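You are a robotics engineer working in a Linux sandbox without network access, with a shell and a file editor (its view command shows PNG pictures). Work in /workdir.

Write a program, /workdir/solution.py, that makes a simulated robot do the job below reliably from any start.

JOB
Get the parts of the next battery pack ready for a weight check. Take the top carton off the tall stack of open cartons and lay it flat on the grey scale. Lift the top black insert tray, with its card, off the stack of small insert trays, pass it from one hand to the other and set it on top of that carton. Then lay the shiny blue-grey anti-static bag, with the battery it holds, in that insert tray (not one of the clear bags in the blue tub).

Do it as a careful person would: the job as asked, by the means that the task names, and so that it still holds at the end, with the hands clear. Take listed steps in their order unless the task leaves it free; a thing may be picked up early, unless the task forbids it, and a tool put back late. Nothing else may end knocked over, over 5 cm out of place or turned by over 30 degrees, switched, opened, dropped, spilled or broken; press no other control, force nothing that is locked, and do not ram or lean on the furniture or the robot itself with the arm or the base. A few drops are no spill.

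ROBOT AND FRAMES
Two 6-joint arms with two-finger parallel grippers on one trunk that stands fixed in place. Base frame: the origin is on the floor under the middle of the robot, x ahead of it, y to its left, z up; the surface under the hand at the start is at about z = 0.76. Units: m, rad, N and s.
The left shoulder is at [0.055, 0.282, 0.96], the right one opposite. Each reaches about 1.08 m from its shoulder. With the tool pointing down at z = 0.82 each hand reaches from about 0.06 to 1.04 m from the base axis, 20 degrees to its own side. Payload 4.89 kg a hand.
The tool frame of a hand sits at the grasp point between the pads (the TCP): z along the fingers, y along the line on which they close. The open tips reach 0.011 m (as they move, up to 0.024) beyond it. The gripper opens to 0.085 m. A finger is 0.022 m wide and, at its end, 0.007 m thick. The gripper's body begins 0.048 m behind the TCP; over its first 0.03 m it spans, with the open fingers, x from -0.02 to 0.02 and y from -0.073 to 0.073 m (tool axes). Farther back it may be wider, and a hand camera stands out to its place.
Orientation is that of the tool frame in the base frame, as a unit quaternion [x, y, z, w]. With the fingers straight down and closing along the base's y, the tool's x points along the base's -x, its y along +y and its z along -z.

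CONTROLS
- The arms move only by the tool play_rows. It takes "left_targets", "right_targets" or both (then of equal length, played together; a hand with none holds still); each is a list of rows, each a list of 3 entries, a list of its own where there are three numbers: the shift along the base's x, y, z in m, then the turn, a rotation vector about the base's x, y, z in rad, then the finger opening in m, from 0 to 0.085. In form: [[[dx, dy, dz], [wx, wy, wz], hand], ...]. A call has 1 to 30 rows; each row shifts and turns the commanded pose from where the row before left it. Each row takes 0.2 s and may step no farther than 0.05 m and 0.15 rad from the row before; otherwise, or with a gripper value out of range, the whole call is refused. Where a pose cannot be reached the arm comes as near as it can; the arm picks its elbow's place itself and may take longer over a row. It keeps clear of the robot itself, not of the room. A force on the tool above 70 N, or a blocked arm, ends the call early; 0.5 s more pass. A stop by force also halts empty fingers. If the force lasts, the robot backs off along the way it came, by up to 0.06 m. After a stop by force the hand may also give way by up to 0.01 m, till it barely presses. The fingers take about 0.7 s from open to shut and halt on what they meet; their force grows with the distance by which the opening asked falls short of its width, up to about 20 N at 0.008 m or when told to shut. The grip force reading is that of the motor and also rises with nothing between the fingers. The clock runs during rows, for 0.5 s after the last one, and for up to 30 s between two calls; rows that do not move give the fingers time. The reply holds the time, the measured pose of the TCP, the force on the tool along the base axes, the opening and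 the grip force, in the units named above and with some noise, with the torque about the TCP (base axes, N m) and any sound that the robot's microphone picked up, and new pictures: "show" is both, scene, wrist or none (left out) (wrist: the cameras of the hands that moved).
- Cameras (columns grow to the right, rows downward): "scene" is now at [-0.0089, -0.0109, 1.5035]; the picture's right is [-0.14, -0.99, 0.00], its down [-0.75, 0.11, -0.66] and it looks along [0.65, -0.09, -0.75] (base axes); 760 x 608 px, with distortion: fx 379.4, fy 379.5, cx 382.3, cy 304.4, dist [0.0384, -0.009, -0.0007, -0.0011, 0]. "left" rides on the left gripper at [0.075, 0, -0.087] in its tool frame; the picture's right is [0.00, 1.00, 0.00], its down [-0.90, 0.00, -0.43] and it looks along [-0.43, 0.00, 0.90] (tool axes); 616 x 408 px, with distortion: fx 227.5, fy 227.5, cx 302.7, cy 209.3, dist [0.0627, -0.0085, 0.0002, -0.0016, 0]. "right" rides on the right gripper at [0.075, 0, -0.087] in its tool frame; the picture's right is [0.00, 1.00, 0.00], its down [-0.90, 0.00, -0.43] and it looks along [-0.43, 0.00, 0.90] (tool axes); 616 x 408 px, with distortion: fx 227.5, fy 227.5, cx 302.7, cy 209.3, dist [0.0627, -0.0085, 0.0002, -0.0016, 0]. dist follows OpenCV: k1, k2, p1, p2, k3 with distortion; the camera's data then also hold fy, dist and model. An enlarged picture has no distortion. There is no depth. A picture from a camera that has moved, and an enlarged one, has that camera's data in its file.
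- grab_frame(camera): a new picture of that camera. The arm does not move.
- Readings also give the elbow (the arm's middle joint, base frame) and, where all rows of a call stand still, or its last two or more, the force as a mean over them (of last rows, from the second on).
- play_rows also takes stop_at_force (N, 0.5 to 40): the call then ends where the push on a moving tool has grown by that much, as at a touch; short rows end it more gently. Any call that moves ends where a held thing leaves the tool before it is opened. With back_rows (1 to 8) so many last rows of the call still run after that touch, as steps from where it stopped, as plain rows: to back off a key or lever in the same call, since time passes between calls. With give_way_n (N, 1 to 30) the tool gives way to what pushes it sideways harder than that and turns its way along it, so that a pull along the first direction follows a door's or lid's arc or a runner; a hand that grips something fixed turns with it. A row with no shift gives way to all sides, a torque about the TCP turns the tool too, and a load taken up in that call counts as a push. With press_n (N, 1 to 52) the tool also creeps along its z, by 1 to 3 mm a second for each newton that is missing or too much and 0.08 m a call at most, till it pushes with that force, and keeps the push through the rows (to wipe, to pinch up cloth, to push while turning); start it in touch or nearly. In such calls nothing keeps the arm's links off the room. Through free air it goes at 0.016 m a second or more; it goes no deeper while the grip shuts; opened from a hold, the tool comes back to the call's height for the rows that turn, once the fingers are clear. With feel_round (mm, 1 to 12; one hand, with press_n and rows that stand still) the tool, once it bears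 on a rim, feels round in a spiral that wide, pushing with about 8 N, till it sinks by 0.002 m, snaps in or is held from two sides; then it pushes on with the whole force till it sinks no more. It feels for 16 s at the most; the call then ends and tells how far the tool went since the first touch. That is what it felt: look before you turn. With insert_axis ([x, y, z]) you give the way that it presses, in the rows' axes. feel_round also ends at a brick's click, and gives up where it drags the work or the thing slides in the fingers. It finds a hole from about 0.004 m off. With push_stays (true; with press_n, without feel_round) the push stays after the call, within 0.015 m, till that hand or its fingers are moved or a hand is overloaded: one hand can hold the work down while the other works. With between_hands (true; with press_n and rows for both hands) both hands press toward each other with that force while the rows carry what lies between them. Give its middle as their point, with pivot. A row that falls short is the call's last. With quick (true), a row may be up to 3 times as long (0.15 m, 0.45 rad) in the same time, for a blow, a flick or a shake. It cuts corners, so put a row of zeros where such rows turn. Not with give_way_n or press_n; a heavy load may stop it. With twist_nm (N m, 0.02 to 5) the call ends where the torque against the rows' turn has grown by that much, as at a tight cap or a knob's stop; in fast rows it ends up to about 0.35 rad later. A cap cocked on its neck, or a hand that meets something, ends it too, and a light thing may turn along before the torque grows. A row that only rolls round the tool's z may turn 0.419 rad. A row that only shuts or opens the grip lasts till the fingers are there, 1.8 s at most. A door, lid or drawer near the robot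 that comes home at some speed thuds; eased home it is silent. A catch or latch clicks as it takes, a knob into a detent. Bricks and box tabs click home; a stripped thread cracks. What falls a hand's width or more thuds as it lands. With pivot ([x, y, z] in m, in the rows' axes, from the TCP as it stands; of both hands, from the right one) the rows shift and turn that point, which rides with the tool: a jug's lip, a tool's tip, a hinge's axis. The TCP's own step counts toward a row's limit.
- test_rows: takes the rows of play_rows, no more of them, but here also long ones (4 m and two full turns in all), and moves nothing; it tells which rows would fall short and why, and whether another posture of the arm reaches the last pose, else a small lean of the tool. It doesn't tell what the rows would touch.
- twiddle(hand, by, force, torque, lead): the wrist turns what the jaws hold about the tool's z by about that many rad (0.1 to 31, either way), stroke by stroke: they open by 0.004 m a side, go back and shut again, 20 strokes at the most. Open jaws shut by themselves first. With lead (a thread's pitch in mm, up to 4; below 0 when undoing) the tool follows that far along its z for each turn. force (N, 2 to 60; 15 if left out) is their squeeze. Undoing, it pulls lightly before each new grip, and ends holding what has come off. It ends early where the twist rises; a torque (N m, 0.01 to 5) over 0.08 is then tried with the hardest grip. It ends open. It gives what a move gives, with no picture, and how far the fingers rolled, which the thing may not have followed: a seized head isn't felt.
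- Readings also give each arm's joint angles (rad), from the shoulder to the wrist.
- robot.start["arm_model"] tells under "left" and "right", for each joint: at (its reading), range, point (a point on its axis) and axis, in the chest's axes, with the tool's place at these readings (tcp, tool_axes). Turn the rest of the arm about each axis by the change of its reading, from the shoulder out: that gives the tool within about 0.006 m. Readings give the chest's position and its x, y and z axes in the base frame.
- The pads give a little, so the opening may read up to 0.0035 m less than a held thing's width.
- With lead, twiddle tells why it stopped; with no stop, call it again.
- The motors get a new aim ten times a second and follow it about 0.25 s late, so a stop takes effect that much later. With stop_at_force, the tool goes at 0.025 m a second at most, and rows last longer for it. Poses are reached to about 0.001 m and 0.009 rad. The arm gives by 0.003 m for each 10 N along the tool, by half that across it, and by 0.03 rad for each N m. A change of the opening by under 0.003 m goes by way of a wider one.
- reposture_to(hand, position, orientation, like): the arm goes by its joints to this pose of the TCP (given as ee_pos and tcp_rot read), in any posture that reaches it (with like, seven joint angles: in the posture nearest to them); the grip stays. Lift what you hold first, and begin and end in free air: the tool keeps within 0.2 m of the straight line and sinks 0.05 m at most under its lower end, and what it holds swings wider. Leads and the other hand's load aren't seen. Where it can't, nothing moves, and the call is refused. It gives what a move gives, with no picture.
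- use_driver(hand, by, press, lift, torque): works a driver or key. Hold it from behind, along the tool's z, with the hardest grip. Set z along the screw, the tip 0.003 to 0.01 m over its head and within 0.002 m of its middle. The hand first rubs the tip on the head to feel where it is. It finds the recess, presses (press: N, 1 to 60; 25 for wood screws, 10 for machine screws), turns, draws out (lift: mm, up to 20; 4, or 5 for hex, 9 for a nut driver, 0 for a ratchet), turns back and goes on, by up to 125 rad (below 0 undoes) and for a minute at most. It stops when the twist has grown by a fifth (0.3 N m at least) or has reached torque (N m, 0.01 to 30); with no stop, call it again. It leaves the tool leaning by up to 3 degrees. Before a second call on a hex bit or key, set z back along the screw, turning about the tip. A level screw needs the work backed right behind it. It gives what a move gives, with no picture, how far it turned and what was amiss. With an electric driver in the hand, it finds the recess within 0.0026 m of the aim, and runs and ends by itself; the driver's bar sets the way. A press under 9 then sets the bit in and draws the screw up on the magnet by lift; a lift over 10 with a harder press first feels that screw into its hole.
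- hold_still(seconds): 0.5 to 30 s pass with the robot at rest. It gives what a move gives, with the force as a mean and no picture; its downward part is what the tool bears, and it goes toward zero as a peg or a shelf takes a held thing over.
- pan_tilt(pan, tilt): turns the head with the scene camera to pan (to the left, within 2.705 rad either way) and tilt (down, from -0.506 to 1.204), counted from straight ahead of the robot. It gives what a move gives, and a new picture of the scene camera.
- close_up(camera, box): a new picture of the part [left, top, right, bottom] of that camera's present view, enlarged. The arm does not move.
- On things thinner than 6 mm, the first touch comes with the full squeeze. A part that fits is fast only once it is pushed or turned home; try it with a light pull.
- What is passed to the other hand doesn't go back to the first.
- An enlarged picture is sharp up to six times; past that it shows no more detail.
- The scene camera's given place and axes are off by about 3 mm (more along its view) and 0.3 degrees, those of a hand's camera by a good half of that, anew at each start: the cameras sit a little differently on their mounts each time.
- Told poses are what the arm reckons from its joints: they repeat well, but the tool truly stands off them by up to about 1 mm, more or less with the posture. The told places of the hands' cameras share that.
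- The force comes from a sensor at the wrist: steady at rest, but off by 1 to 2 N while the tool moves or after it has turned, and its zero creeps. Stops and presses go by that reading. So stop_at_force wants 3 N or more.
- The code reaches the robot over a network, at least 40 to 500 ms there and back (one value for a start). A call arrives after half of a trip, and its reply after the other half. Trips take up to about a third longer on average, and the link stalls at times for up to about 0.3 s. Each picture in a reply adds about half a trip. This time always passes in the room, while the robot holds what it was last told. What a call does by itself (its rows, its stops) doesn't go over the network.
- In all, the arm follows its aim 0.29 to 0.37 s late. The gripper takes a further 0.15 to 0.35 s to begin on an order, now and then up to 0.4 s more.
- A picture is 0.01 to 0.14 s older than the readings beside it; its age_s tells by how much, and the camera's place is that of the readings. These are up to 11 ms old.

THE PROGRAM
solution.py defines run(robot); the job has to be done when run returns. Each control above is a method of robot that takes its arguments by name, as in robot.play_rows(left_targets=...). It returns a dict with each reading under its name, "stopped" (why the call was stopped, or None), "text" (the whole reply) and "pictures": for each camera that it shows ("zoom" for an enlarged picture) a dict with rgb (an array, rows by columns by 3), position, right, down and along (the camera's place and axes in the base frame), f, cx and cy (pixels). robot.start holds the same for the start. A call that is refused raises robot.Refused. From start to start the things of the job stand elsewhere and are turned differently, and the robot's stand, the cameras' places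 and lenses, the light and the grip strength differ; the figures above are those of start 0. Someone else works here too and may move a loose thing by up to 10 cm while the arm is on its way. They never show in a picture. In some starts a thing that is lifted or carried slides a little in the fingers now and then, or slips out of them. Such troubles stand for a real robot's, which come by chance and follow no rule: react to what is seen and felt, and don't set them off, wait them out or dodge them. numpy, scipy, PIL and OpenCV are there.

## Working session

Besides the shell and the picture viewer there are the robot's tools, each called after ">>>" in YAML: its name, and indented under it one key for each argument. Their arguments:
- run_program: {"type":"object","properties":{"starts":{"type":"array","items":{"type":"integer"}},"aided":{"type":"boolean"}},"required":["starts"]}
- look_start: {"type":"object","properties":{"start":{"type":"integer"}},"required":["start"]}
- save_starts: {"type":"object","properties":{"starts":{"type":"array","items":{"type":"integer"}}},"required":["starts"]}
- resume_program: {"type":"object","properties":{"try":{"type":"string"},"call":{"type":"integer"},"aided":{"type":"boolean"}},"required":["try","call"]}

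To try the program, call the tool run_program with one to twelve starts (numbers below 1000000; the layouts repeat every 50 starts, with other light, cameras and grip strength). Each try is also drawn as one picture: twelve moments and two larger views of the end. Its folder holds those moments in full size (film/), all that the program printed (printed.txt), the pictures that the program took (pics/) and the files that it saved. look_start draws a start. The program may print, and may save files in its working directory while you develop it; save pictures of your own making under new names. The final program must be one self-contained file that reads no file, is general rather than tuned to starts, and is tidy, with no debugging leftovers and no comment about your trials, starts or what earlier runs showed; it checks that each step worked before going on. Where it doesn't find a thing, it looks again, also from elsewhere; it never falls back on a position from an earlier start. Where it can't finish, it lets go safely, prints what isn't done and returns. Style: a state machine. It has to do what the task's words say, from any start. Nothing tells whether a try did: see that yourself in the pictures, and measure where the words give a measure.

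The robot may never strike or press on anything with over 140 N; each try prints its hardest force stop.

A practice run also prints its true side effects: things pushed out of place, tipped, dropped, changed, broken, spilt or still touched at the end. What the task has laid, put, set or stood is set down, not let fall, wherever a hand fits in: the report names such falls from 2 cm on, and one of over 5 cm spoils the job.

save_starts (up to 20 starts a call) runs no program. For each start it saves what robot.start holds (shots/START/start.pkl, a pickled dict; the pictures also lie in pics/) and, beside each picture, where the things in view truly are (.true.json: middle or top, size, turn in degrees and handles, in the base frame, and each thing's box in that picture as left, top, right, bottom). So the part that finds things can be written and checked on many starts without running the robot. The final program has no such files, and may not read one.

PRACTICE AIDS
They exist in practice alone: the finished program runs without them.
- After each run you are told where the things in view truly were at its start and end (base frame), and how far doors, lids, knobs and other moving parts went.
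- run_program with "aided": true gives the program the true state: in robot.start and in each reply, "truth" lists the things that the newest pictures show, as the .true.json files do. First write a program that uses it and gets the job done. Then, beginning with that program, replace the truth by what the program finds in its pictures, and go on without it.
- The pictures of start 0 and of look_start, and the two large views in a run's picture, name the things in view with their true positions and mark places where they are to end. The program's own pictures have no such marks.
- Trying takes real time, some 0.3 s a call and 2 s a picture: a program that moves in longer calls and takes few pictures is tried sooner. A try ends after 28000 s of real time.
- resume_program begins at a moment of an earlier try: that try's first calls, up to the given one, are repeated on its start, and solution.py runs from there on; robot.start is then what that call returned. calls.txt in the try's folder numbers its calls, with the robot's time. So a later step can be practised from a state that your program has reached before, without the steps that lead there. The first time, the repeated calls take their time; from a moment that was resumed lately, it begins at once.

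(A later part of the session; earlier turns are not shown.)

```bash
cd /workdir && sed -n 1,520p solution.py
```

```text
"""Gets the parts of a battery pack ready for a weight check.

The left hand takes the top carton by its overhanging end and lays it on the
scale. The right hand pinches the rim of the top insert tray and passes it to
the left hand, which sets it on the carton. The bag is then pinched at its mouth,
away from the battery, and laid in that tray. Every state checks its own result
and names the state that follows.
"""
from collections import Counter
from dataclasses import dataclass
from itertools import product

import cv2
import numpy as np
from scipy.spatial.transform import Rotation

HANDS = ("left", "right")
UP = np.array([0.0, 0.0, 1.0])
BENCH = 0.76
WIDE = 0.085

# Length, width and height of the things (m).
CARTON = (0.198, 0.109, 0.0204)
FLAP = (0.036, 0.109)
SCALE = (0.160, 0.170, 0.018)
TRAY = (0.187, 0.100, 0.0135)
BAG = (0.125, 0.075, 0.004)
BATTERY = (0.088, 0.037)

TARE_BUTTON = np.array([0.052, -0.062, 0.0])   # in the scale's frame
TRAY_RIM = 0.0455                              # from the tray's middle to that of a long rim
TRAY_DEPTH = 0.011                             # from the rim down to the tray's floor
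HAND_CAMERA = np.array([0.075, 0.0, -0.087])   # in the tool's frame


# ------------------------------------------------------------------ geometry

def wrap(angle):
    return (angle + np.pi) % (2 * np.pi) - np.pi


def unit(vector):
    return np.asarray(vector, float) / np.linalg.norm(vector)


def heading(angle):
    return np.array([np.cos(angle), np.sin(angle), 0.0])


def turn(rotvec):
    return Rotation.from_rotvec(rotvec).as_matrix()


class Pose:
    """A place and three axes. A thing's pose is the middle of its top face, x along its length."""

    def __init__(self, p, R=None):
        self.p = np.array(p, float)
        self.R = np.eye(3) if R is None else np.array(R, float)

    @staticmethod
    def flat(x, y, z, yaw):
        return Pose([x, y, z], turn(yaw * UP))

    @property
    def yaw(self):
        return float(np.arctan2(self.R[1, 0], self.R[0, 0]))

    @property
    def tilt(self):
        return float(np.arccos(np.clip(self.R[2, 2], -1, 1)))

    def at(self, local):
        return np.asarray(local, float) @ self.R.T + self.p

    def local(self, points):
        return (np.asarray(points, float) - self.p) @ self.R

    def shifted(self, by):
        return Pose(self.p + by, self.R)

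    def at_height(self, z):
        return Pose([self.p[0], self.p[1], z], self.R)

    def levelled(self):
        return Pose.flat(*self.p, self.yaw)

    def turned(self, rotvec, about=None):
        about = self.p if about is None else about
        R = turn(rotvec)
        return Pose(about + R @ (self.p - about), R @ self.R)

    def both_ways(self, toward):
        """The pose and its half turn, first the one whose x points more toward the given direction."""
        return sorted((self, self.turned(np.pi * self.R[:, 2])), key=lambda pose: -pose.R[:, 0] @ toward)

    def inverse(self):
        return Pose(-self.p @ self.R, self.R.T)

    def __mul__(self, other):
        return Pose(self.at(other.p), self.R @ other.R)

    def step_to(self, other):
        return other.p - self.p, Rotation.from_matrix(other.R @ self.R.T).as_rotvec()

    def apart(self, other):
        return float(np.linalg.norm((self.p - other.p)[:2]))

    def in_line_with(self, other):
        return abs(np.sin(self.yaw - other.yaw)) < 0.3


def tool(p, fingers, closing):
    """The tool's pose with its fingers and its line of closing along the given directions."""
    z = unit(fingers)
    y = unit(closing - z * (closing @ z))
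    return Pose(p, np.column_stack([np.cross(y, z), y, z]))


def tip_reach(opening):
    """How far the fingertips stand beyond the TCP."""
    return float(np.interp(opening, [0.0, 0.02, 0.04, 0.06, 0.075, WIDE],
                           [0.0245, 0.0244, 0.0228, 0.0193, 0.0149, 0.0113]))


def box_distance(points, length, width, radius=0.0):
    """Signed distance of points from a rounded rectangle about the origin."""
    d = np.abs(np.asarray(points)[..., :2]) - [length / 2 - radius, width / 2 - radius]
    return np.linalg.norm(np.maximum(d, 0), axis=-1) + np.minimum(d.max(axis=-1), 0) - radius


def footprint(size, spacing=0.02):
    """Points spread over a thing's top face, in its own frame."""
    xs, ys = np.meshgrid(*(np.linspace(-s / 2, s / 2, int(s / spacing) + 2) for s in size[:2]))
    return np.column_stack([xs.ravel(), ys.ravel(), np.zeros(xs.size)])


def between(start, goal, count):
    shift, rotvec = start.step_to(goal)
    return [Pose(start.p + s * shift, turn(s * rotvec) @ start.R) for s in np.linspace(0, 1, count + 1)[1:]]


# ---------------------------------------------------------------------- arms

class Setback(Exception):
    """A step did not work and has to be tried anew."""


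class Arm:
    """Inverse kinematics of one arm, with the lengths taken from the robot's own model."""

    def __init__(self, hand, model, chest):
        points, axis = np.array(model["point"]), np.array(model["axis"][1])
        links = np.diff(points[[0, 3, 4, 5, 6]], axis=0)
        sideways = links @ axis
        self.side = 1 if hand == "left" else -1
        self.homeward = np.array([-0.6, 0.8 * self.side, 0.0])
        self.parking = tool([0.5, 0.42 * self.side, 1.47], [1, 0.25 * self.side, -0.6],
                            heading(np.pi / 2 + 0.25 * self.side))
        self.in_front = tool([0.48, 0.15 * self.side, 1.1], [0.6, -0.4 * self.side, -0.6], -self.side * UP)
        self.base = chest + points[0]
        self.offset = sideways.sum()
        self.upper, self.fore = np.linalg.norm(links - np.outer(sideways, axis), axis=1)[:2]
        self.wrist = float(abs(links[3] @ model["axis"][5]))
        self.tool = float(abs((np.array(model["tcp"]) - points[5]) @ model["axis"][6]))
        self.limits = np.array(model["range"])

    def outward(self, point):
        d = point - self.base
        return heading(np.arctan2(d[1], d[0]))

    def solve(self, pose, flip=1, spare=0.008):
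        """Joint angles and the places of the wrist's two ends, or None out of reach.

        With flip -1 the wrist is turned over, which keeps it above a hand that points outward.
        """
        z = pose.R[:, 2]
        centre = pose.p - self.tool * z
        w = centre - self.base
        if np.hypot(w[0], w[1]) < abs(self.offset) + 0.03:
            return None
        radial = np.sqrt(w[0] ** 2 + w[1] ** 2 - self.offset ** 2)
        pan = np.arctan2(w[1], w[0]) - np.arctan2(self.offset, radial)
        out, across = heading(pan), heading(pan + np.pi / 2)
        pitch = np.arctan2(-flip * z @ out, -flip * z[2])
        link = np.cos(pitch) * out - np.sin(pitch) * UP
        r, v = radial - self.wrist * np.cos(pitch), w[2] + self.wrist * np.sin(pitch)
        if not 0.15 < np.hypot(r, v) < self.upper + self.fore - spare:
            return None
        elbow = np.arccos((r * r + v * v - self.upper ** 2 - self.fore ** 2) / (2 * self.upper * self.fore))
        lift = np.arctan2(r, v) - np.arctan2(self.fore * np.sin(elbow), self.upper + self.fore * np.cos(elbow))
        joints = np.array([
            -self.side * pan, lift, 0.0, elbow, wrap(lift + elbow - pitch - 1.8) + 1.8,
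            np.arctan2(flip * np.hypot(z @ out, z[2]), -self.side * z @ across),
            -self.side * np.arctan2(np.cross(-link, pose.R[:, 0]) @ z, -link @ pose.R[:, 0])])
        room = np.delete(np.minimum(joints - self.limits[:, 0], self.limits[:, 1] - joints), 2)
        if room.min() < 0.06:
            return None
        return joints, np.array([centre, centre - self.wrist * link - self.offset * across])

    def follows(self, poses, flip=1, spare=0.008):
        """Whether the arm goes through the poses in one posture."""
        before = None
        for pose in poses[:1] + [q for a, b in zip(poses, poses[1:]) for q in between(a, b, 10)]:
            solved = self.solve(pose, flip, spare)
            if solved is None or (before is not None and np.abs(solved[0] - before).max() > 1.2):
                return False
            before = solved[0]
        return True


class Body:
    """Moves the hands to poses and keeps track of what they were last told."""

    def __init__(self, robot):
        self.robot = robot
        self.reading = robot.start
        chest = np.array(robot.start["chest position"])
        self.arm = {h: Arm(h, robot.start["arm_model"][h], chest) for h in HANDS}
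        self.pose = {h: self.measured(h) for h in HANDS}
        self.opening = {h: float(np.clip(self.width(h), 0, WIDE)) for h in HANDS}

    def measured(self, hand):
        return Pose(self.reading[hand + "_ee_pos"], Rotation.from_quat(self.reading[hand + "_tcp_rot"]).as_matrix())

    def width(self, hand):
        return self.reading[hand + "_grip_width"]

    def flip(self, hand):
        return 1 if self.reading[hand + "_joint angles"][5] > 0 else -1

    def rest(self):
        """Lets the arms settle, and takes note if a hand isn't where it was sent."""
        self.reading = self.robot.hold_still(seconds=0.5)
        for hand in HANDS:
            if self.astray(hand, 0.0025, 0.025):
                self.pose[hand] = self.measured(hand)

    def astray(self, hand, distance, angle):
        shift, rotvec = self.pose[hand].step_to(self.measured(hand))
        return np.linalg.norm(shift) > distance or np.linalg.norm(rotvec) > angle

    def play(self, hand, steps, **options):
        """Plays (pose, opening) steps, one a row; gives the reason for a stop, if there was one."""
        for first in range(0, len(steps), 30):
            rows = []
            for pose, opening in steps[first:first + 30]:
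                shift, rotvec = self.pose[hand].step_to(pose)
                rows.append([shift.tolist(), rotvec.tolist(), float(opening)])
                self.pose[hand], self.opening[hand] = pose, opening
            self.reading = self.robot.play_rows(**{hand + "_targets": rows}, **options)
            stopped = self.reading["stopped"]
            if not stopped and self.astray(hand, 0.015, 0.1):
                stopped = "the hand fell short of its pose"
            if stopped:
                self.rest()
                self.pose = {h: self.measured(h) for h in HANDS}
                return stopped
        return None

    def sweep(self, hand, poses, opening=None):
        """Goes through the poses, one a row."""
        opening = self.opening[hand] if opening is None else opening
        stopped = self.play(hand, [(pose, opening) for pose in poses])
        if stopped:
            raise Setback(stopped)

    def move(self, hand, *goals, opening=None, step=0.04, wait=0):
        """Goes through the goals on straight lines, easing in and out of each."""
        poses, start = [], self.pose[hand]
        for goal in goals:
            shift, rotvec = start.step_to(goal)
            size = max(np.linalg.norm(shift) / step, np.linalg.norm(rotvec) / min(0.14, 5 * step))
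            if size > 1e-3:
                count = int(np.ceil(size)) + (2 if size > 1 else 0)
                speeds = np.minimum(1.0, np.minimum(np.arange(1, count + 1), np.arange(count, 0, -1)) / 3)
                for s in np.cumsum(speeds) / speeds.sum():
                    poses.append(Pose(start.p + s * shift, turn(s * rotvec) @ start.R))
            start = goal
        self.sweep(hand, poses + [start] * wait, opening)

    def can_go(self, hand, *goals):
        """Whether the robot reckons that the hand gets through the goals without meeting its body."""
        steps = [a.step_to(b) for a, b in zip((self.pose[hand],) + goals, goals)]
        rows = [[shift.tolist(), rotvec.tolist(), self.opening[hand]] for shift, rotvec in steps]
        return "fall short" not in self.robot.test_rows(**{hand + "_targets": rows})["text"]

    def grip(self, hand, opening):
        """Opens or shuts the fingers; gives their width once they are at rest."""
        for _ in range(4):
            before = self.width(hand)
            self.play(hand, [(self.pose[hand], opening)] * 3)
            if min(abs(self.width(hand) - before), abs(self.width(hand) - opening)) < 0.0006:
                break
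        return self.width(hand)

    def feel(self, hand, goal):
        """Creeps to the goal, or till the hand touches something; tells whether it did."""
        count = max(4, int(np.linalg.norm(goal.p - self.pose[hand].p) / 0.0012))
        steps = [(pose, self.opening[hand]) for pose in between(self.pose[hand], goal, count)]
        return self.play(hand, steps, stop_at_force=3) is not None

    def let_go(self, hand):
        """Opens the fingers a little and draws them back."""
        self.grip(hand, min(WIDE, self.width(hand) + 0.016))
        self.move(hand, self.pose[hand] * Pose([0, 0, -0.045]), step=0.012)

    def travel(self, hand, goal, flip=1, opening=None, clear=0.97):
        """Takes an empty hand to the goal by way of a clear height, in the given posture."""
        arm, start = self.arm[hand], self.pose[hand]
        if arm.solve(goal, flip) is None:
            raise Setback("a pose is out of the %s hand's reach" % hand)
        way = [self.raised(hand, start, clear, self.flip(hand)), self.raised(hand, goal, clear, flip), goal]
        rolled_back = between(way[0], way[1], 2)[0] * Pose.flat(0, 0, 0, np.pi)
        for poses in (way, [way[0], rolled_back, *way[1:]]):
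            if flip == self.flip(hand) and arm.follows(poses, flip, spare=0.002):
                self.move(hand, *poses, opening=opening, step=0.045)
                return
        self.move(hand, way[0], opening=opening)
        for shift in ([0, 0, 0], [-0.04, 0.03, 0.04], [-0.08, -0.04, 0.08], [-0.12, 0.08, 0.14], [0.0, -0.1, 0.14]):
            if self.reposture(hand, way[1].shifted(np.multiply(shift, [1, arm.side, 1])), flip):
                self.move(hand, way[1], goal, opening=opening, wait=1)
                return
        raise Setback("the %s arm found no way to change its posture" % hand)

    def reposture(self, hand, goal, flip):
        """Goes by the joints to the goal; tells whether the hand got there."""
        solved = self.arm[hand].solve(goal, flip)
        if solved is None:
            return False
        try:
            self.robot.reposture_to(hand=hand, position=goal.p.tolist(), like=solved[0].tolist(),
                                    orientation=Rotation.from_matrix(goal.R).as_quat().tolist())
        except self.robot.Refused:
            return False
        self.rest()
        self.pose[hand] = self.measured(hand)
        return self.pose[hand].apart(goal) < 0.02

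    def raised(self, hand, pose, height, flip):
        """The pose lifted to the height, or as near to it as the arm reaches."""
        for z in np.arange(height, pose.p[2], -0.02):
            if self.arm[hand].solve(pose.at_height(z), flip) is not None:
                return pose.at_height(z)
        return pose

    def parked(self, hand):
        return np.linalg.norm(self.pose[hand].p - self.arm[hand].parking.p) < 0.02

    def park(self, hand):
        """Takes a hand up on its own side, out of the head's view of the bench."""
        arm = self.arm[hand]
        if self.flip(hand) < 0:
            self.move(hand, self.raised(hand, self.pose[hand], 0.91, -1), arm.in_front)
        if not self.parked(hand):
            self.travel(hand, arm.parking, opening=WIDE)


# -------------------------------------------------------------------- vision

LIGHT, PLAIN, ORANGE, BLUE = range(4)   # the cues of a picture; plain is whatever isn't the bench's green
SHARPEST = 0.0012                       # the least blur with which edges are judged (m)
CARD_HEIGHTS = BENCH + np.array([0.01, 0.04, 0.07])

# The gripper's skyline in its own camera, as (aside, below) the picture's middle in focal lengths.
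SHUT_FINGERS = ((-0.04, 0.62), (-0.03, 0.06), (0.12, 0.06), (0.17, 0.26), (0.42, 0.26), (1.35, 0.80))
OPEN_FINGERS = ((0.32, 0.62), (0.33, 0.10), (0.49, 0.10), (0.70, 0.38), (1.00, 0.43), (1.35, 0.67))


def best_first(scored):
    return sorted(scored, key=lambda pair: -pair[0])


class View:
    """A picture as cues, with the camera that took it. A hand's camera needs the fingers' opening."""

    def __init__(self, picture, opening=None):
        self.camera = Pose(picture["position"], np.column_stack([picture[k] for k in ("right", "down", "along")]))
        self.focal = (picture["f"], picture.get("fy") or picture["f"])
        self.centre = (picture["cx"], picture["cy"])
        self.dist = np.zeros(5) if picture.get("dist") is None else picture["dist"]
        r, g, b = np.asarray(picture["rgb"], np.float32).transpose(2, 0, 1)
        level = np.sqrt(np.maximum(r, np.maximum(g, b)) + 10)
        self.cues = np.dstack([np.sqrt((r + g + b) / 3),
                               2.5 - np.clip((g - np.maximum(r, b)) / level, 0, 2.5),
                               np.maximum(np.minimum(r - b, 3 * (r - g) + 4 * np.maximum(r - 235, 0)) / level / 3, 0),
                               np.maximum((b - (r + g) / 2 - 2 * np.maximum(r - g, 0)) / level / 1.5, 0)])
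        self.hidden = np.zeros(r.shape, bool)
        if opening is not None:
            aside = np.abs(np.arange(r.shape[1]) - self.centre[0]) / self.focal[0]
            below = (np.arange(r.shape[0]) - self.centre[1]) / self.focal[1]
            skyline = np.add(SHUT_FINGERS, opening / WIDE * np.subtract(OPEN_FINGERS, SHUT_FINGERS))
            self.hidden = below[:, None] > np.interp(aside, *skyline.T)
        self.blurred = {}

    def pixels(self, seen):
        """Columns and rows of points given in the camera's frame."""
        depth = np.maximum(seen[..., 2], 1e-3)
        x, y = np.clip(seen[..., 0] / depth, -1.7, 1.7), np.clip(seen[..., 1] / depth, -1.4, 1.4)
        k1, k2, p1, p2, k3 = map(float, self.dist)
        r = x * x + y * y
        gain = 1 + r * (k1 + r * (k2 + r * k3)) + 2 * (p1 * y + p2 * x)
        return (self.centre[0] + self.focal[0] * (x * gain + p2 * r),
                self.centre[1] + self.focal[1] * (y * gain + p1 * r))

    def grain(self, point):
        """The size of a pixel at the point."""
        return float(np.linalg.norm(point - self.camera.p)) / self.focal[0]

    def aside(self, point, other):
        """How far the point is from the line of sight to the other one."""
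        return float(np.linalg.norm(np.cross(point - self.camera.p, unit(other - self.camera.p))))

    def sample(self, seen, blur):
        """The blurred cues at a table of points in the camera's frame; NaN where they are out of sight."""
        blur = round(2 ** (round(2 * np.log2(blur)) / 2), 2)
        if blur not in self.blurred:
            self.blurred[blur] = cv2.GaussianBlur(self.cues, (0, 0), blur)
            self.blurred[blur][self.hidden] = np.nan
        u, v = self.pixels(seen.astype(np.float32))
        return cv2.remap(self.blurred[blur], np.float32(u), np.float32(v), cv2.INTER_LINEAR, borderValue=(np.nan,) * 4)

    def cues_at(self, points, blur=1.0):
        return self.sample(self.camera.local(points), blur)


def outline(x0, x1, y0, y1, z, cue, weight=1.0, radius=0.0, shows=(0, 1), sides="xXyY", spacing=0.007):
    """Probes along a rectangle's sides, across which the cue rises inward (outward for a negative weight).

    Each is a row of place, inward direction, the direction toward which the edge shows, cue and weight.
    That direction is given by its inward and upward parts.
    """
    rows = []
    for name, start, end, inward in (("x", (x0, y0), (x0, y1), (1, 0)), ("X", (x1, y0), (x1, y1), (-1, 0)),
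                                     ("y", (x0, y0), (x1, y0), (0, 1)), ("Y", (x0, y1), (x1, y1), (0, -1))):
        span = np.subtract(end, start)
        length = np.linalg.norm(span)
        count = max(3, round((length - 2 * radius) / spacing))
        for s in radius + (np.arange(count) + 0.5) / count * (length - 2 * radius) if name in sides else ():
            rows.append([*start + s / length * span, z, *inward, 0,
                         *np.multiply(shows[0], inward), shows[1], cue, weight])
    return rows


def spot(x, y, radius, cue, weight, count=8):
    """Probes round a small disc."""
    return [[*(x, y, 0) - radius * heading(a), *heading(a), *UP, cue, weight]
            for a in np.arange(count) * 2 * np.pi / count]


class Looks:
    """What a thing looks like: probes across its edges, and a mark on it where one cue is strong."""

    def __init__(self, probes, mark=(0, 0, 0), cue=LIGHT, least=0.0, period=2 * np.pi, good=0.4):
        self.probes = np.array(probes, np.float32)
        self.mark, self.cue, self.least = np.array(mark, float), cue, least
        self.period = period
        self.good = good

    def scores(self, views, places, axes, reach, every=1, alike=False):
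        """For each pose, how well the views show the edges, from -1 to 1; reach is the blur in metres.

        Poses that are alike are all judged by the same edges.
        """
        probes = self.probes[::every]
        at, inward, normal, cue, weight = probes[:, :3], probes[:, 3:6], probes[:, 6:9], probes[:, 9], probes[:, 10]
        count = len(probes)
        total, weights = np.zeros(len(places)), np.zeros(len(places))
        for view in views:
            grain = view.grain(places.mean(axis=0))
            step = max(reach, grain)
            origin = view.camera.local(places).astype(np.float32)[:, None]
            into_camera = (axes.transpose(0, 2, 1) @ view.camera.R).astype(np.float32)
            cues = view.sample(np.vstack([at + step * inward, at - step * inward]) @ into_camera + origin,
                               0.6 * step / grain)
            rise = (cues[:, :count] - cues[:, count:])[:, np.arange(count), cue.astype(int)]
            eye = -(origin @ into_camera.transpose(0, 2, 1))[:, 0]
            facing = eye @ normal.T > (at * normal).sum(axis=1)
            shown = facing & ~np.isnan(rise)
            if alike:
                facing, shown = facing.mean(axis=0) > 0.5, shown.mean(axis=0) > 0.7
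            total += (shown * np.nan_to_num(rise / (1 + np.abs(rise)))) @ weight
            weights += np.maximum(shown @ np.abs(weight), 0.7 * facing @ np.abs(weight))
        return total / np.maximum(weights, 1e-6)

    def fit(self, views, guess, spread, reach=0.005, frame=None):
        """The best pose near the guess, as (score, pose).

        The spread says how freely it shifts along and turns about a frame's axes. If no frame is
        given, they are its own, but that the third shift is along the line of sight.
        """
        ways = frame.R.T if frame else np.array([guess.R[:, 0], guess.R[:, 1], unit(guess.p - views[0].camera.p)])
        frame = frame or guess
        inner = frame.inverse() * guess

        def moved(moves):
            axes = frame.R @ turn(moves[:, 3:])
            return frame.p + moves[:, :3] @ ways + axes @ inner.p, axes @ inner.R

        random = np.random.default_rng(0)
        mean, shape = np.zeros(6), np.eye(6)
        for blur in np.maximum(reach * 0.85 ** np.arange(20), SHARPEST):
            trials = mean + random.standard_normal((120, 6)) @ np.linalg.cholesky(shape).T
            costs = 0.001 * (trials ** 2).sum(axis=1) - self.scores(views, *moved(trials * spread), blur, alike=True)
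            best = trials[np.argsort(costs)[:14]] - mean
            mean, shape = mean + best.mean(axis=0), 0.35 * shape + 0.65 * best.T @ best / len(best)
        place, axes = moved(mean[None] * spread)
        return float(self.scores(views, place, axes, SHARPEST)[0]), Pose(place[0], axes[0])

    def pick(self, views, places, axes, reach, count, apart):
        """The best few of many poses, no two of them alike."""
        scores = np.concatenate([self.scores(views, places[i:i + 4000], axes[i:i + 4000], reach, every=2)
                                 for i in range(0, len(places), 4000)])
        rays = places - views[0].camera.p
        ranges = np.linalg.norm(rays, axis=1, keepdims=True)
        phase = np.arctan2(axes[:, 1, 0], axes[:, 0, 0]) * 2 * np.pi / self.period
        marks = np.column_stack([rays / ranges * ranges.mean(), 0.05 * np.cos(phase), 0.05 * np.sin(phase)])
        picked = []
        while len(picked) < count and scores.max() > 0:
            best = scores.argmax()
```

>>> run_program:
  starts: [40,41,42,43,44,45,46,47,48,49]

```text
start 40: the program ran to its end; ended at 230 s after 167 calls; force stops 0; side effects: none; picture: runs/053_start40/film.png
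truly, at the start (base frame, m): battery carton middle [0.76, 0.202, 0.954], turned -90.0 degrees; check scale middle [0.55, -0.278, 0.769], turned 16.0 degrees; insert tray middle [0.877, -0.207, 0.807], turned -94.0 degrees; front filled anti-static bag middle [0.716, -0.069, 0.764]; insert top [0.877, -0.205, 0.803], turned -94.0 degrees; battery carton middle [0.79, 0.225, 0.934], turned -88.0 degrees; battery carton middle [0.785, 0.209, 0.913], turned -90.0 degrees; battery carton middle [0.788, 0.221, 0.893], turned -97.0 degrees; check scale tare button middle [0.617, -0.323, 0.779], slid to -0.0 (shut 0.0, open 0.002); battery carton middle [0.792, 0.225, 0.872], turned -101.0 degrees; battery carton middle [0.787, 0.23, 0.852], turned -105.0 degrees
truly, at the end (base frame, m): battery carton middle [0.547, -0.279, 0.788], turned -54.0 degrees; check scale middle [0.55, -0.278, 0.769], turned 16.0 degrees; insert tray middle [0.547, -0.282, 0.805], turned -145.0 degrees; front filled anti-static bag middle [0.547, -0.284, 0.806]; insert top [0.549, -0.281, 0.801], turned -145.0 degrees
truly, parts that move: check scale tare button slides from 0 (shut) to 2 (open) mm: -0 at the start, -0 to -0 on the way, -0 at the end; dust flap turns from 0 (shut) to 150 (open) degrees: 89.3 at the start, 89.3 to 89.3 on the way, 89.3 at the end; carton lid turns from 0 (shut) to 175 (open) degrees: 81.9 at the start, 81.9 to 81.9 on the way, 81.9 at the end; tuck tongue turns from -20 (shut) to 90 (open) degrees: 75.4 at the start, 75.4 to 75.4 on the way, 75.4 at the end; dust flap turns from 0 (shut) to 150 (open) degrees: 77 at the start, 77 to 77 on the way, 77 at the end; carton lid turns from 0 (shut) to 175 (open) degrees: 80.4 at the start, 80.4 to 80.4 on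 the way, 80.4 at the end; carton lid turns from 0 (shut) to 175 (open) degrees: 81.9 at the start, 81.9 to 82.4 on the way, 82.4 at the end; dust flap turns from 0 (shut) to 150 (open) degrees: 89.3 at the start, 77.3 to 89.3 on the way, 77.3 at the end
The job is done.

start 41: the program ran to its end; ended at 250 s after 121 calls; force stops 0; side effects: none; picture: runs/053_start41/film.png
truly, at the start (base frame, m): battery carton middle [0.76, 0.202, 0.954], turned -90.0 degrees; check scale middle [0.549, -0.323, 0.769], turned 136.0 degrees; insert tray middle [0.877, -0.207, 0.807], turned -94.0 degrees; front filled anti-static bag middle [0.716, -0.069, 0.764]; insert top [0.877, -0.205, 0.803], turned -94.0 degrees; battery carton middle [0.79, 0.225, 0.934], turned -88.0 degrees; battery carton middle [0.785, 0.209, 0.913], turned -90.0 degrees; battery carton middle [0.788, 0.22, 0.893], turned -97.0 degrees; battery carton middle [0.792, 0.224, 0.872], turned -101.0 degrees; tuck tongue middle [0.884, 0.202, 0.95], turned to 75.4 degrees (shut -20.0, open 90.0); battery carton middle [0.787, 0.23, 0.852], turned -105.0 degrees; check scale tare button middle [0.555, -0.242, 0.779], slid to -0.0 (shut 0.0, open 0.002); battery carton middle [0.814, 0.237, 0.831], turned -106.0 degrees; tuck tongue middle [0.914, 0.229, 0.928], turned to 78.8 degrees (shut -20.0, open 90.0); battery carton middle [0.811, 0.239, 0.811], turned -105.0 degrees; battery carton middle [0.8, 0.234, 0.791], turned -104.0 degrees
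truly, at the end (base frame, m): battery carton middle [0.551, -0.327, 0.788], turned -106.0 degrees; check scale middle [0.549, -0.323, 0.769], turned 136.0 degrees; insert tray middle [0.558, -0.338, 0.805], turned -16.0 degrees; front filled anti-static bag middle [0.545, -0.331, 0.807]; insert top [0.556, -0.337, 0.801], turned -16.0 degrees
truly, parts that move: tuck tongue turns from -20 (shut) to 90 (open) degrees: 75.4 at the start, 75.4 to 75.4 on the way, 75.4 at the end; check scale tare button slides from 0 (shut) to 2 (open) mm: -0 at the start, -0 to -0 on the way, -0 at the end; tuck tongue turns from -20 (shut) to 90 (open) degrees: 78.8 at the start, 78.8 to 78.8 on the way, 78.8 at the end; dust flap turns from 0 (shut) to 150 (open) degrees: 89.3 at the start, 89.3 to 89.3 on the way, 89.3 at the end; carton lid turns from 0 (shut) to 175 (open) degrees: 81.9 at the start, 81.9 to 81.9 on the way, 81.9 at the end; tuck tongue turns from -20 (shut) to 90 (open) degrees: 75.4 at the start, 75.4 to 75.4 on the way, 75.4 at the end; dust flap turns from 0 (shut) to 150 (open) degrees: 77 at the start, 77 to 77 on the way, 77 at the end; carton lid turns from 0 (shut) to 175 (open) degrees: 80.4 at the start, 80.4 to 80.4 on the way, 80.4 at the end
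The job is done.

start 42: the program ran to its end; ended at 217 s after 120 calls; force stops 0; side effects: none; picture: runs/053_start42/film.png
truly, at the start (base frame, m): battery carton middle [0.76, 0.302, 0.954], turned -90.0 degrees; check scale middle [0.436, -0.116, 0.769], turned 56.0 degrees; insert tray middle [0.877, -0.107, 0.807], turned -94.0 degrees; front filled anti-static bag middle [0.716, 0.031, 0.764]; insert top [0.877, -0.105, 0.803], turned -94.0 degrees; battery carton middle [0.79, 0.325, 0.934], turned -88.0 degrees; battery carton middle [0.785, 0.309, 0.913], turned -90.0 degrees; battery carton middle [0.788, 0.32, 0.893], turned -97.0 degrees; battery carton middle [0.792, 0.324, 0.872], turned -101.0 degrees; battery carton middle [0.788, 0.33, 0.852], turned -105.0 degrees; tuck tongue middle [0.884, 0.302, 0.95], turned to 75.4 degrees (shut -20.0, open 90.0); battery carton middle [0.814, 0.337, 0.831], turned -106.0 degrees; tuck tongue middle [0.914, 0.329, 0.928], turned to 78.8 degrees (shut -20.0, open 90.0); check scale tare button middle [0.517, -0.108, 0.779], slid to -0.0 (shut 0.0, open 0.002); battery carton middle [0.811, 0.339, 0.811], turned -105.0 degrees; dust flap middle [0.89, 0.255, 0.894], turned to 90.6 degrees (shut 0.0, open 150.0)
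truly, at the end (base frame, m): battery carton middle [0.431, -0.107, 0.788], turned -154.0 degrees; check scale middle [0.436, -0.116, 0.769], turned 56.0 degrees; insert tray middle [0.431, -0.107, 0.805], turned -65.0 degrees; front filled anti-static bag middle [0.43, -0.098, 0.808]; insert top [0.43, -0.105, 0.801], turned -65.0 degrees
truly, parts that move: tuck tongue turns from -20 (shut) to 90 (open) degrees: 75.4 at the start, 75.4 to 75.4 on the way, 75.4 at the end; tuck tongue turns from -20 (shut) to 90 (open) degrees: 78.8 at the start, 78.8 to 78.8 on the way, 78.8 at the end; check scale tare button slides from 0 (shut) to 2 (open) mm: -0 at the start, -0 to -0 on the way, -0 at the end; dust flap turns from 0 (shut) to 150 (open) degrees: 90.6 at the start, 89.3 to 90.6 on the way, 89.3 at the end; dust flap turns from 0 (shut) to 150 (open) degrees: 89.3 at the start, 89.3 to 89.3 on the way, 89.3 at the end; carton lid turns from 0 (shut) to 175 (open) degrees: 81.9 at the start, 79.2 to 82.2 on the way, 79.2 at the end; dust flap turns from 0 (shut) to 150 (open) degrees: 77.2 at the start, 77.2 to 77.2 on the way, 77.2 at the end; tuck tongue turns from -20 (shut) to 90 (open) degrees: 75.4 at the start, 75.4 to 75.4 on the way, 75.4 at the end
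The job is done.

start 43: the program ran to its end; ended at 270 s after 118 calls; force stops 0; side effects: none; picture: runs/053_start43/film.png
truly, at the start (base frame, m): battery carton middle [0.76, 0.252, 0.954], turned -90.0 degrees; check scale middle [0.496, -0.147, 0.769], turned -97.0 degrees; insert tray middle [0.877, -0.157, 0.807], turned -94.0 degrees; front filled anti-static bag middle [0.716, -0.019, 0.764]; insert top [0.877, -0.155, 0.803], turned -94.0 degrees; battery carton middle [0.79, 0.275, 0.934], turned -88.0 degrees; battery carton middle [0.785, 0.259, 0.913], turned -90.0 degrees; battery carton middle [0.788, 0.27, 0.893], turned -97.0 degrees; battery carton middle [0.792, 0.274, 0.872], turned -101.0 degrees; dust flap middle [0.868, 0.201, 0.955], turned to 77.2 degrees (shut 0.0, open 150.0); battery carton middle [0.787, 0.28, 0.852], turned -105.0 degrees; carton lid middle [0.87, 0.252, 0.946], turned to 81.9 degrees (shut 0.0, open 175.0); check scale tare button middle [0.428, -0.191, 0.779], slid to -0.0 (shut 0.0, open 0.002); phone battery middle [0.762, -0.439, 0.821], turned 142.0 degrees; phone battery middle [0.79, -0.42, 0.825], turned -134.0 degrees; short battery middle [0.799, -0.404, 0.821], turned -126.0 degrees
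truly, at the end (base frame, m): battery carton middle [0.496, -0.153, 0.788], turned -138.0 degrees; check scale middle [0.496, -0.147, 0.769], turned -97.0 degrees; insert tray middle [0.498, -0.155, 0.805], turned -48.0 degrees; front filled anti-static bag middle [0.494, -0.151, 0.809]; insert top [0.497, -0.153, 0.801], turned -48.0 degrees
truly, parts that move: dust flap turns from 0 (shut) to 150 (open) degrees: 77.2 at the start, 77.2 to 89.3 on the way, 89.3 at the end; carton lid turns from 0 (shut) to 175 (open) degrees: 81.9 at the start, 81.9 to 82.2 on the way, 82.2 at the end; check scale tare button slides from 0 (shut) to 2 (open) mm: -0 at the start, -0 to -0 on the way, -0 at the end; dust flap turns from 0 (shut) to 150 (open) degrees: 89.3 at the start, 89.3 to 89.3 on the way, 89.3 at the end; dust flap turns from 0 (shut) to 150 (open) degrees: 77.2 at the start, 77.2 to 77.2 on the way, 77.2 at the end; tuck tongue turns from -20 (shut) to 90 (open) degrees: 75.4 at the start, 75.4 to 75.4 on the way, 75.4 at the end; dust flap turns from 0 (shut) to 150 (open) degrees: 77 at the start, 77 to 77 on the way, 77 at the end; dust flap turns from 0 (shut) to 150 (open) degrees: 89.3 at the start, 89.3 to 89.3 on the way, 89.3 at the end
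The job is done.

start 44: the program ran to its end; ended at 261 s after 118 calls; force stops 0; side effects: none; picture: runs/053_start44/film.png
truly, at the start (base frame, m): battery carton middle [0.76, 0.202, 0.954], turned -90.0 degrees; check scale middle [0.416, -0.043, 0.769], turned 9.0 degrees; insert tray middle [0.877, -0.207, 0.807], turned -94.0 degrees; front filled anti-static bag middle [0.716, -0.069, 0.764]; insert top [0.877, -0.205, 0.803], turned -94.0 degrees; battery carton middle [0.79, 0.225, 0.934], turned -88.0 degrees; battery carton middle [0.785, 0.209, 0.913], turned -90.0 degrees; battery carton middle [0.788, 0.22, 0.893], turned -97.0 degrees; battery carton middle [0.792, 0.224, 0.872], turned -101.0 degrees; check scale tare button middle [0.477, -0.097, 0.779], slid to -0.0 (shut 0.0, open 0.002); battery carton middle [0.787, 0.23, 0.852], turned -105.0 degrees
truly, at the end (base frame, m): battery carton middle [0.42, -0.043, 0.788], turned -66.0 degrees; check scale middle [0.416, -0.043, 0.769], turned 9.0 degrees; insert tray middle [0.42, -0.046, 0.805], turned -156.0 degrees; front filled anti-static bag middle [0.415, -0.044, 0.809]; insert top [0.422, -0.046, 0.801], turned -156.0 degrees
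truly, parts that move: check scale tare button slides from 0 (shut) to 2 (open) mm: -0 at the start, -0 to -0 on the way, -0 at the end; dust flap turns from 0 (shut) to 150 (open) degrees: 89.3 at the start, 89.3 to 89.3 on the way, 89.3 at the end; carton lid turns from 0 (shut) to 175 (open) degrees: 81.9 at the start, 81.9 to 81.9 on the way, 81.9 at the end; tuck tongue turns from -20 (shut) to 90 (open) degrees: 75.4 at the start, 75.4 to 75.4 on the way, 75.4 at the end; dust flap turns from 0 (shut) to 150 (open) degrees: 77 at the start, 77 to 77 on the way, 77 at the end; carton lid turns from 0 (shut) to 175 (open) degrees: 80.4 at the start, 80.4 to 80.4 on the way, 80.4 at the end; carton lid turns from 0 (shut) to 175 (open) degrees: 81.9 at the start, 81.9 to 82.6 on the way, 82.6 at the end; dust flap turns from 0 (shut) to 150 (open) degrees: 89.3 at the start, 77.3 to 89.3 on the way, 77.3 at the end
The job is done.

start 45: the program ran to its end; ended at 254 s after 151 calls; force stops 0; side effects: none; picture: runs/053_start45/film.png
truly, at the start (base frame, m): battery carton middle [0.76, 0.252, 0.954], turned -90.0 degrees; check scale middle [0.514, -0.185, 0.769], turned -149.0 degrees; insert tray middle [0.877, -0.157, 0.807], turned -94.0 degrees; front filled anti-static bag middle [0.716, -0.019, 0.764]; insert top [0.877, -0.155, 0.803], turned -94.0 degrees; check scale tare button middle [0.438, -0.158, 0.779], slid to -0.0 (shut 0.0, open 0.002); battery carton middle [0.79, 0.275, 0.934], turned -88.0 degrees; battery carton middle [0.785, 0.259, 0.913], turned -90.0 degrees; adhesive strip middle [0.741, -0.192, 0.762], its own corners [[0.714, -0.176, 0.762], [0.712, -0.206, 0.762], [0.768, -0.208, 0.762],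 [0.77, -0.178, 0.762]], 100% lying open; battery carton middle [0.788, 0.271, 0.893], turned -97.0 degrees; insert tray middle [0.753, -0.164, 0.767], turned -97.0 degrees; warranty card middle [0.757, -0.158, 0.763], its own corners [[0.783, -0.117, 0.763], [0.72, -0.126, 0.763], [0.73, -0.198, 0.763], [0.793, -0.189, 0.763]], 100% lying open; battery carton middle [0.792, 0.275, 0.872], turned -101.0 degrees; battery carton middle [0.787, 0.28, 0.852], turned -105.0 degrees
truly, at the end (base frame, m): battery carton middle [0.518, -0.186, 0.788], turned -46.0 degrees; check scale middle [0.514, -0.185, 0.769], turned -149.0 degrees; insert tray middle [0.517, -0.189, 0.805], turned -136.0 degrees; front filled anti-static bag middle [0.517, -0.188, 0.806]; insert top [0.518, -0.188, 0.801], turned -136.0 degrees
truly, parts that move: check scale tare button slides from 0 (shut) to 2 (open) mm: -0 at the start, -0 to -0 on the way, -0 at the end; dust flap turns from 0 (shut) to 150 (open) degrees: 89.3 at the start, 89.3 to 89.3 on the way, 89.3 at the end; carton lid turns from 0 (shut) to 175 (open) degrees: 81.9 at the start, 81.9 to 81.9 on the way, 81.9 at the end; tuck tongue turns from -20 (shut) to 90 (open) degrees: 75.4 at the start, 75.4 to 75.4 on the way, 75.4 at the end; dust flap turns from 0 (shut) to 150 (open) degrees: 77 at the start, 77 to 77 on the way, 77 at the end; carton lid turns from 0 (shut) to 175 (open) degrees: 80.4 at the start, 80.4 to 80.4 on the way, 80.4 at the end; carton lid turns from 0 (shut) to 175 (open) degrees: 81.9 at the start, 81.9 to 82.4 on the way, 82.4 at the end; dust flap turns from 0 (shut) to 150 (open) degrees: 89.3 at the start, 89.3 to 89.3 on the way, 89.3 at the end
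The job is done.

start 46: the program ran to its end; ended at 258 s after 119 calls; force stops 0; side effects: none; picture: runs/053_start46/film.png
truly, at the start (base frame, m): battery carton middle [0.81, 0.202, 0.954], turned -90.0 degrees; check scale middle [0.563, -0.223, 0.769], turned -56.0 degrees; insert tray middle [0.927, -0.207, 0.807], turned -94.0 degrees; front filled anti-static bag middle [0.766, -0.069, 0.764]; insert top [0.927, -0.205, 0.803], turned -94.0 degrees; battery carton middle [0.84, 0.225, 0.934], turned -88.0 degrees; battery carton middle [0.835, 0.209, 0.913], turned -90.0 degrees; battery carton middle [0.838, 0.22, 0.893], turned -97.0 degrees; check scale tare button middle [0.54, -0.301, 0.779], slid to -0.0 (shut 0.0, open 0.002); battery carton middle [0.842, 0.224, 0.872], turned -101.0 degrees
truly, at the end (base frame, m): battery carton middle [0.569, -0.225, 0.788], turned -94.0 degrees; check scale middle [0.563, -0.223, 0.769], turned -56.0 degrees; insert tray middle [0.567, -0.227, 0.805], turned 174.0 degrees; front filled anti-static bag middle [0.564, -0.229, 0.806]; insert top [0.569, -0.227, 0.801], turned 174.0 degrees
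truly, parts that move: check scale tare button slides from 0 (shut) to 2 (open) mm: -0 at the start, -0 to -0 on the way, -0 at the end; dust flap turns from 0 (shut) to 150 (open) degrees: 89.3 at the start, 89.3 to 89.3 on the way, 89.3 at the end; carton lid turns from 0 (shut) to 175 (open) degrees: 81.9 at the start, 81.9 to 81.9 on the way, 81.9 at the end; tuck tongue turns from -20 (shut) to 90 (open) degrees: 75.4 at the start, 75.4 to 75.4 on the way, 75.4 at the end; dust flap turns from 0 (shut) to 150 (open) degrees: 77 at the start, 77 to 77 on the way, 77 at the end; carton lid turns from 0 (shut) to 175 (open) degrees: 80.4 at the start, 80.4 to 80.4 on the way, 80.4 at the end; carton lid turns from 0 (shut) to 175 (open) degrees: 81.9 at the start, 81.9 to 82.1 on the way, 82.1 at the end; dust flap turns from 0 (shut) to 150 (open) degrees: 89.3 at the start, 89.3 to 89.3 on the way, 89.3 at the end
The job is done.

start 47: the program ran to its end; ended at 259 s after 156 calls; force stops 0; side effects: none; picture: runs/053_start47/film.png
truly, at the start (base frame, m): battery carton middle [0.76, 0.252, 0.954], turned -90.0 degrees; check scale middle [0.567, -0.214, 0.769], turned -6.0 degrees; insert tray middle [0.877, -0.157, 0.807], turned -94.0 degrees; front filled anti-static bag middle [0.716, -0.019, 0.764]; insert top [0.877, -0.155, 0.803], turned -94.0 degrees; battery carton middle [0.79, 0.275, 0.934], turned -88.0 degrees; battery carton middle [0.785, 0.259, 0.913], turned -90.0 degrees; check scale tare button middle [0.612, -0.282, 0.779], slid to -0.0 (shut 0.0, open 0.002); battery carton middle [0.788, 0.27, 0.893], turned -97.0 degrees; battery carton middle [0.792, 0.274, 0.872], turned -101.0 degrees; dust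 flap middle [0.869, 0.306, 0.955], turned to 89.3 degrees (shut 0.0, open 150.0); tuck tongue middle [0.884, 0.252, 0.95], turned to 75.4 degrees (shut -20.0, open 90.0); battery carton middle [0.787, 0.28, 0.852], turned -105.0 degrees
truly, at the end (base frame, m): battery carton middle [0.571, -0.214, 0.788], turned -46.0 degrees; check scale middle [0.567, -0.214, 0.769], turned -6.0 degrees; insert tray middle [0.569, -0.216, 0.805], turned -136.0 degrees; front filled anti-static bag middle [0.568, -0.219, 0.807]; insert top [0.57, -0.215, 0.801], turned -136.0 degrees
truly, parts that move: check scale tare button slides from 0 (shut) to 2 (open) mm: -0 at the start, -0 to -0 on the way, -0 at the end; dust flap turns from 0 (shut) to 150 (open) degrees: 89.3 at the start, 77.3 to 89.3 on the way, 77.3 at the end; tuck tongue turns from -20 (shut) to 90 (open) degrees: 75.4 at the start, 75.4 to 75.4 on the way, 75.4 at the end; dust flap turns from 0 (shut) to 150 (open) degrees: 89.3 at the start, 89.3 to 89.3 on the way, 89.3 at the end; carton lid turns from 0 (shut) to 175 (open) degrees: 81.9 at the start, 81.9 to 81.9 on the way, 81.9 at the end; dust flap turns from 0 (shut) to 150 (open) degrees: 77 at the start, 77 to 77 on the way, 77 at the end; carton lid turns from 0 (shut) to 175 (open) degrees: 80.4 at the start, 80.4 to 80.4 on the way, 80.4 at the end; carton lid turns from 0 (shut) to 175 (open) degrees: 81.9 at the start, 81.9 to 82.1 on the way, 82.1 at the end
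The job is done.

start 48: the program ran to its end; ended at 260 s after 119 calls; force stops 0; side effects: none; picture: runs/053_start48/film.png
truly, at the start (base frame, m): battery carton middle [0.81, 0.252, 0.954], turned -90.0 degrees; check scale middle [0.432, -0.321, 0.769], turned -59.0 degrees; insert tray middle [0.927, -0.157, 0.807], turned -94.0 degrees; front filled anti-static bag middle [0.766, -0.019, 0.764]; insert top [0.927, -0.155, 0.803], turned -94.0 degrees; battery carton middle [0.84, 0.275, 0.934], turned -88.0 degrees; battery carton middle [0.835, 0.259, 0.913], turned -90.0 degrees; battery carton middle [0.838, 0.27, 0.893], turned -97.0 degrees; check scale tare button middle [0.406, -0.398, 0.779], slid to -0.0 (shut 0.0, open 0.002); battery carton middle [0.842, 0.274, 0.872], turned -101.0 degrees; battery carton middle [0.837, 0.28, 0.852], turned -105.0 degrees
truly, at the end (base frame, m): battery carton middle [0.433, -0.323, 0.788], turned -98.0 degrees; check scale middle [0.432, -0.321, 0.769], turned -59.0 degrees; insert tray middle [0.431, -0.324, 0.805], turned 171.0 degrees; front filled anti-static bag middle [0.434, -0.324, 0.806]; insert top [0.433, -0.324, 0.801], turned 171.0 degrees
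truly, parts that move: check scale tare button slides from 0 (shut) to 2 (open) mm: -0 at the start, -0 to -0 on the way, -0 at the end; dust flap turns from 0 (shut) to 150 (open) degrees: 89.3 at the start, 89.3 to 89.3 on the way, 89.3 at the end; carton lid turns from 0 (shut) to 175 (open) degrees: 81.9 at the start, 81.9 to 81.9 on the way, 81.9 at the end; tuck tongue turns from -20 (shut) to 90 (open) degrees: 75.4 at the start, 75.4 to 75.4 on the way, 75.4 at the end; dust flap turns from 0 (shut) to 150 (open) degrees: 77 at the start, 77 to 77 on the way, 77 at the end; carton lid turns from 0 (shut) to 175 (open) degrees: 80.4 at the start, 80.4 to 80.4 on the way, 80.4 at the end; carton lid turns from 0 (shut) to 175 (open) degrees: 81.9 at the start, 81.9 to 82.1 on the way, 82.1 at the end; dust flap turns from 0 (shut) to 150 (open) degrees: 89.3 at the start, 89.3 to 89.3 on the way, 89.3 at the end
The job is done.

start 49: the program ran to its end; ended at 253 s after 158 calls; force stops 0; side effects: none; picture: runs/053_start49/film.png
truly, at the start (base frame, m): battery carton middle [0.76, 0.302, 0.954], turned -90.0 degrees; check scale middle [0.371, -0.399, 0.769], turned -175.0 degrees; insert tray middle [0.877, -0.107, 0.807], turned -94.0 degrees; front filled anti-static bag middle [0.716, 0.031, 0.764]; insert top [0.877, -0.105, 0.803], turned -94.0 degrees; phone battery middle [0.762, -0.389, 0.821], turned 142.0 degrees; phone battery middle [0.79, -0.37, 0.825], turned -134.0 degrees; short battery middle [0.799, -0.354, 0.821], turned -126.0 degrees; phone battery middle [0.763, -0.39, 0.816], turned 145.0 degrees; phone battery middle [0.763, -0.391, 0.812], turned 146.0 degrees; short battery middle [0.795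, -0.353, 0.807], turned -120.0 degrees; phone battery middle [0.76, -0.393, 0.807], turned 150.0 degrees; black blister tray middle [0.926, -0.438, 0.998], turned -118.0 degrees; black blister tray middle [0.926, -0.435, 0.989], turned -118.0 degrees; black blister tray middle [0.925, -0.436, 0.98], turned -119.0 degrees; short battery middle [0.793, -0.355, 0.794], turned -112.0 degrees
truly, at the end (base frame, m): battery carton middle [0.391, -0.396, 0.788], turned -173.0 degrees; check scale middle [0.371, -0.399, 0.769], turned -175.0 degrees; insert tray middle [0.391, -0.399, 0.805], turned -83.0 degrees; front filled anti-static bag middle [0.384, -0.395, 0.81]; insert top [0.391, -0.397, 0.801], turned -83.0 degrees
truly, parts that move: dust flap turns from 0 (shut) to 150 (open) degrees: 89.3 at the start, 89.3 to 89.3 on the way, 89.3 at the end; carton lid turns from 0 (shut) to 175 (open) degrees: 81.9 at the start, 81.9 to 82.1 on the way, 82.1 at the end; dust flap turns from 0 (shut) to 150 (open) degrees: 77.2 at the start, 77.2 to 77.2 on the way, 77.2 at the end; tuck tongue turns from -20 (shut) to 90 (open) degrees: 75.4 at the start, 75.4 to 75.4 on the way, 75.4 at the end; dust flap turns from 0 (shut) to 150 (open) degrees: 77 at the start, 77 to 77 on the way, 77 at the end; dust flap turns from 0 (shut) to 150 (open) degrees: 89.3 at the start, 89.3 to 89.3 on the way, 89.3 at the end; dust flap turns from 0 (shut) to 150 (open) degrees: 89.3 at the start, 89.3 to 89.3 on the way, 89.3 at the end; dust flap turns from 0 (shut) to 150 (open) degrees: 77.2 at the start, 77.2 to 77.2 on the way, 77.2 at the end
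The job is done.
```

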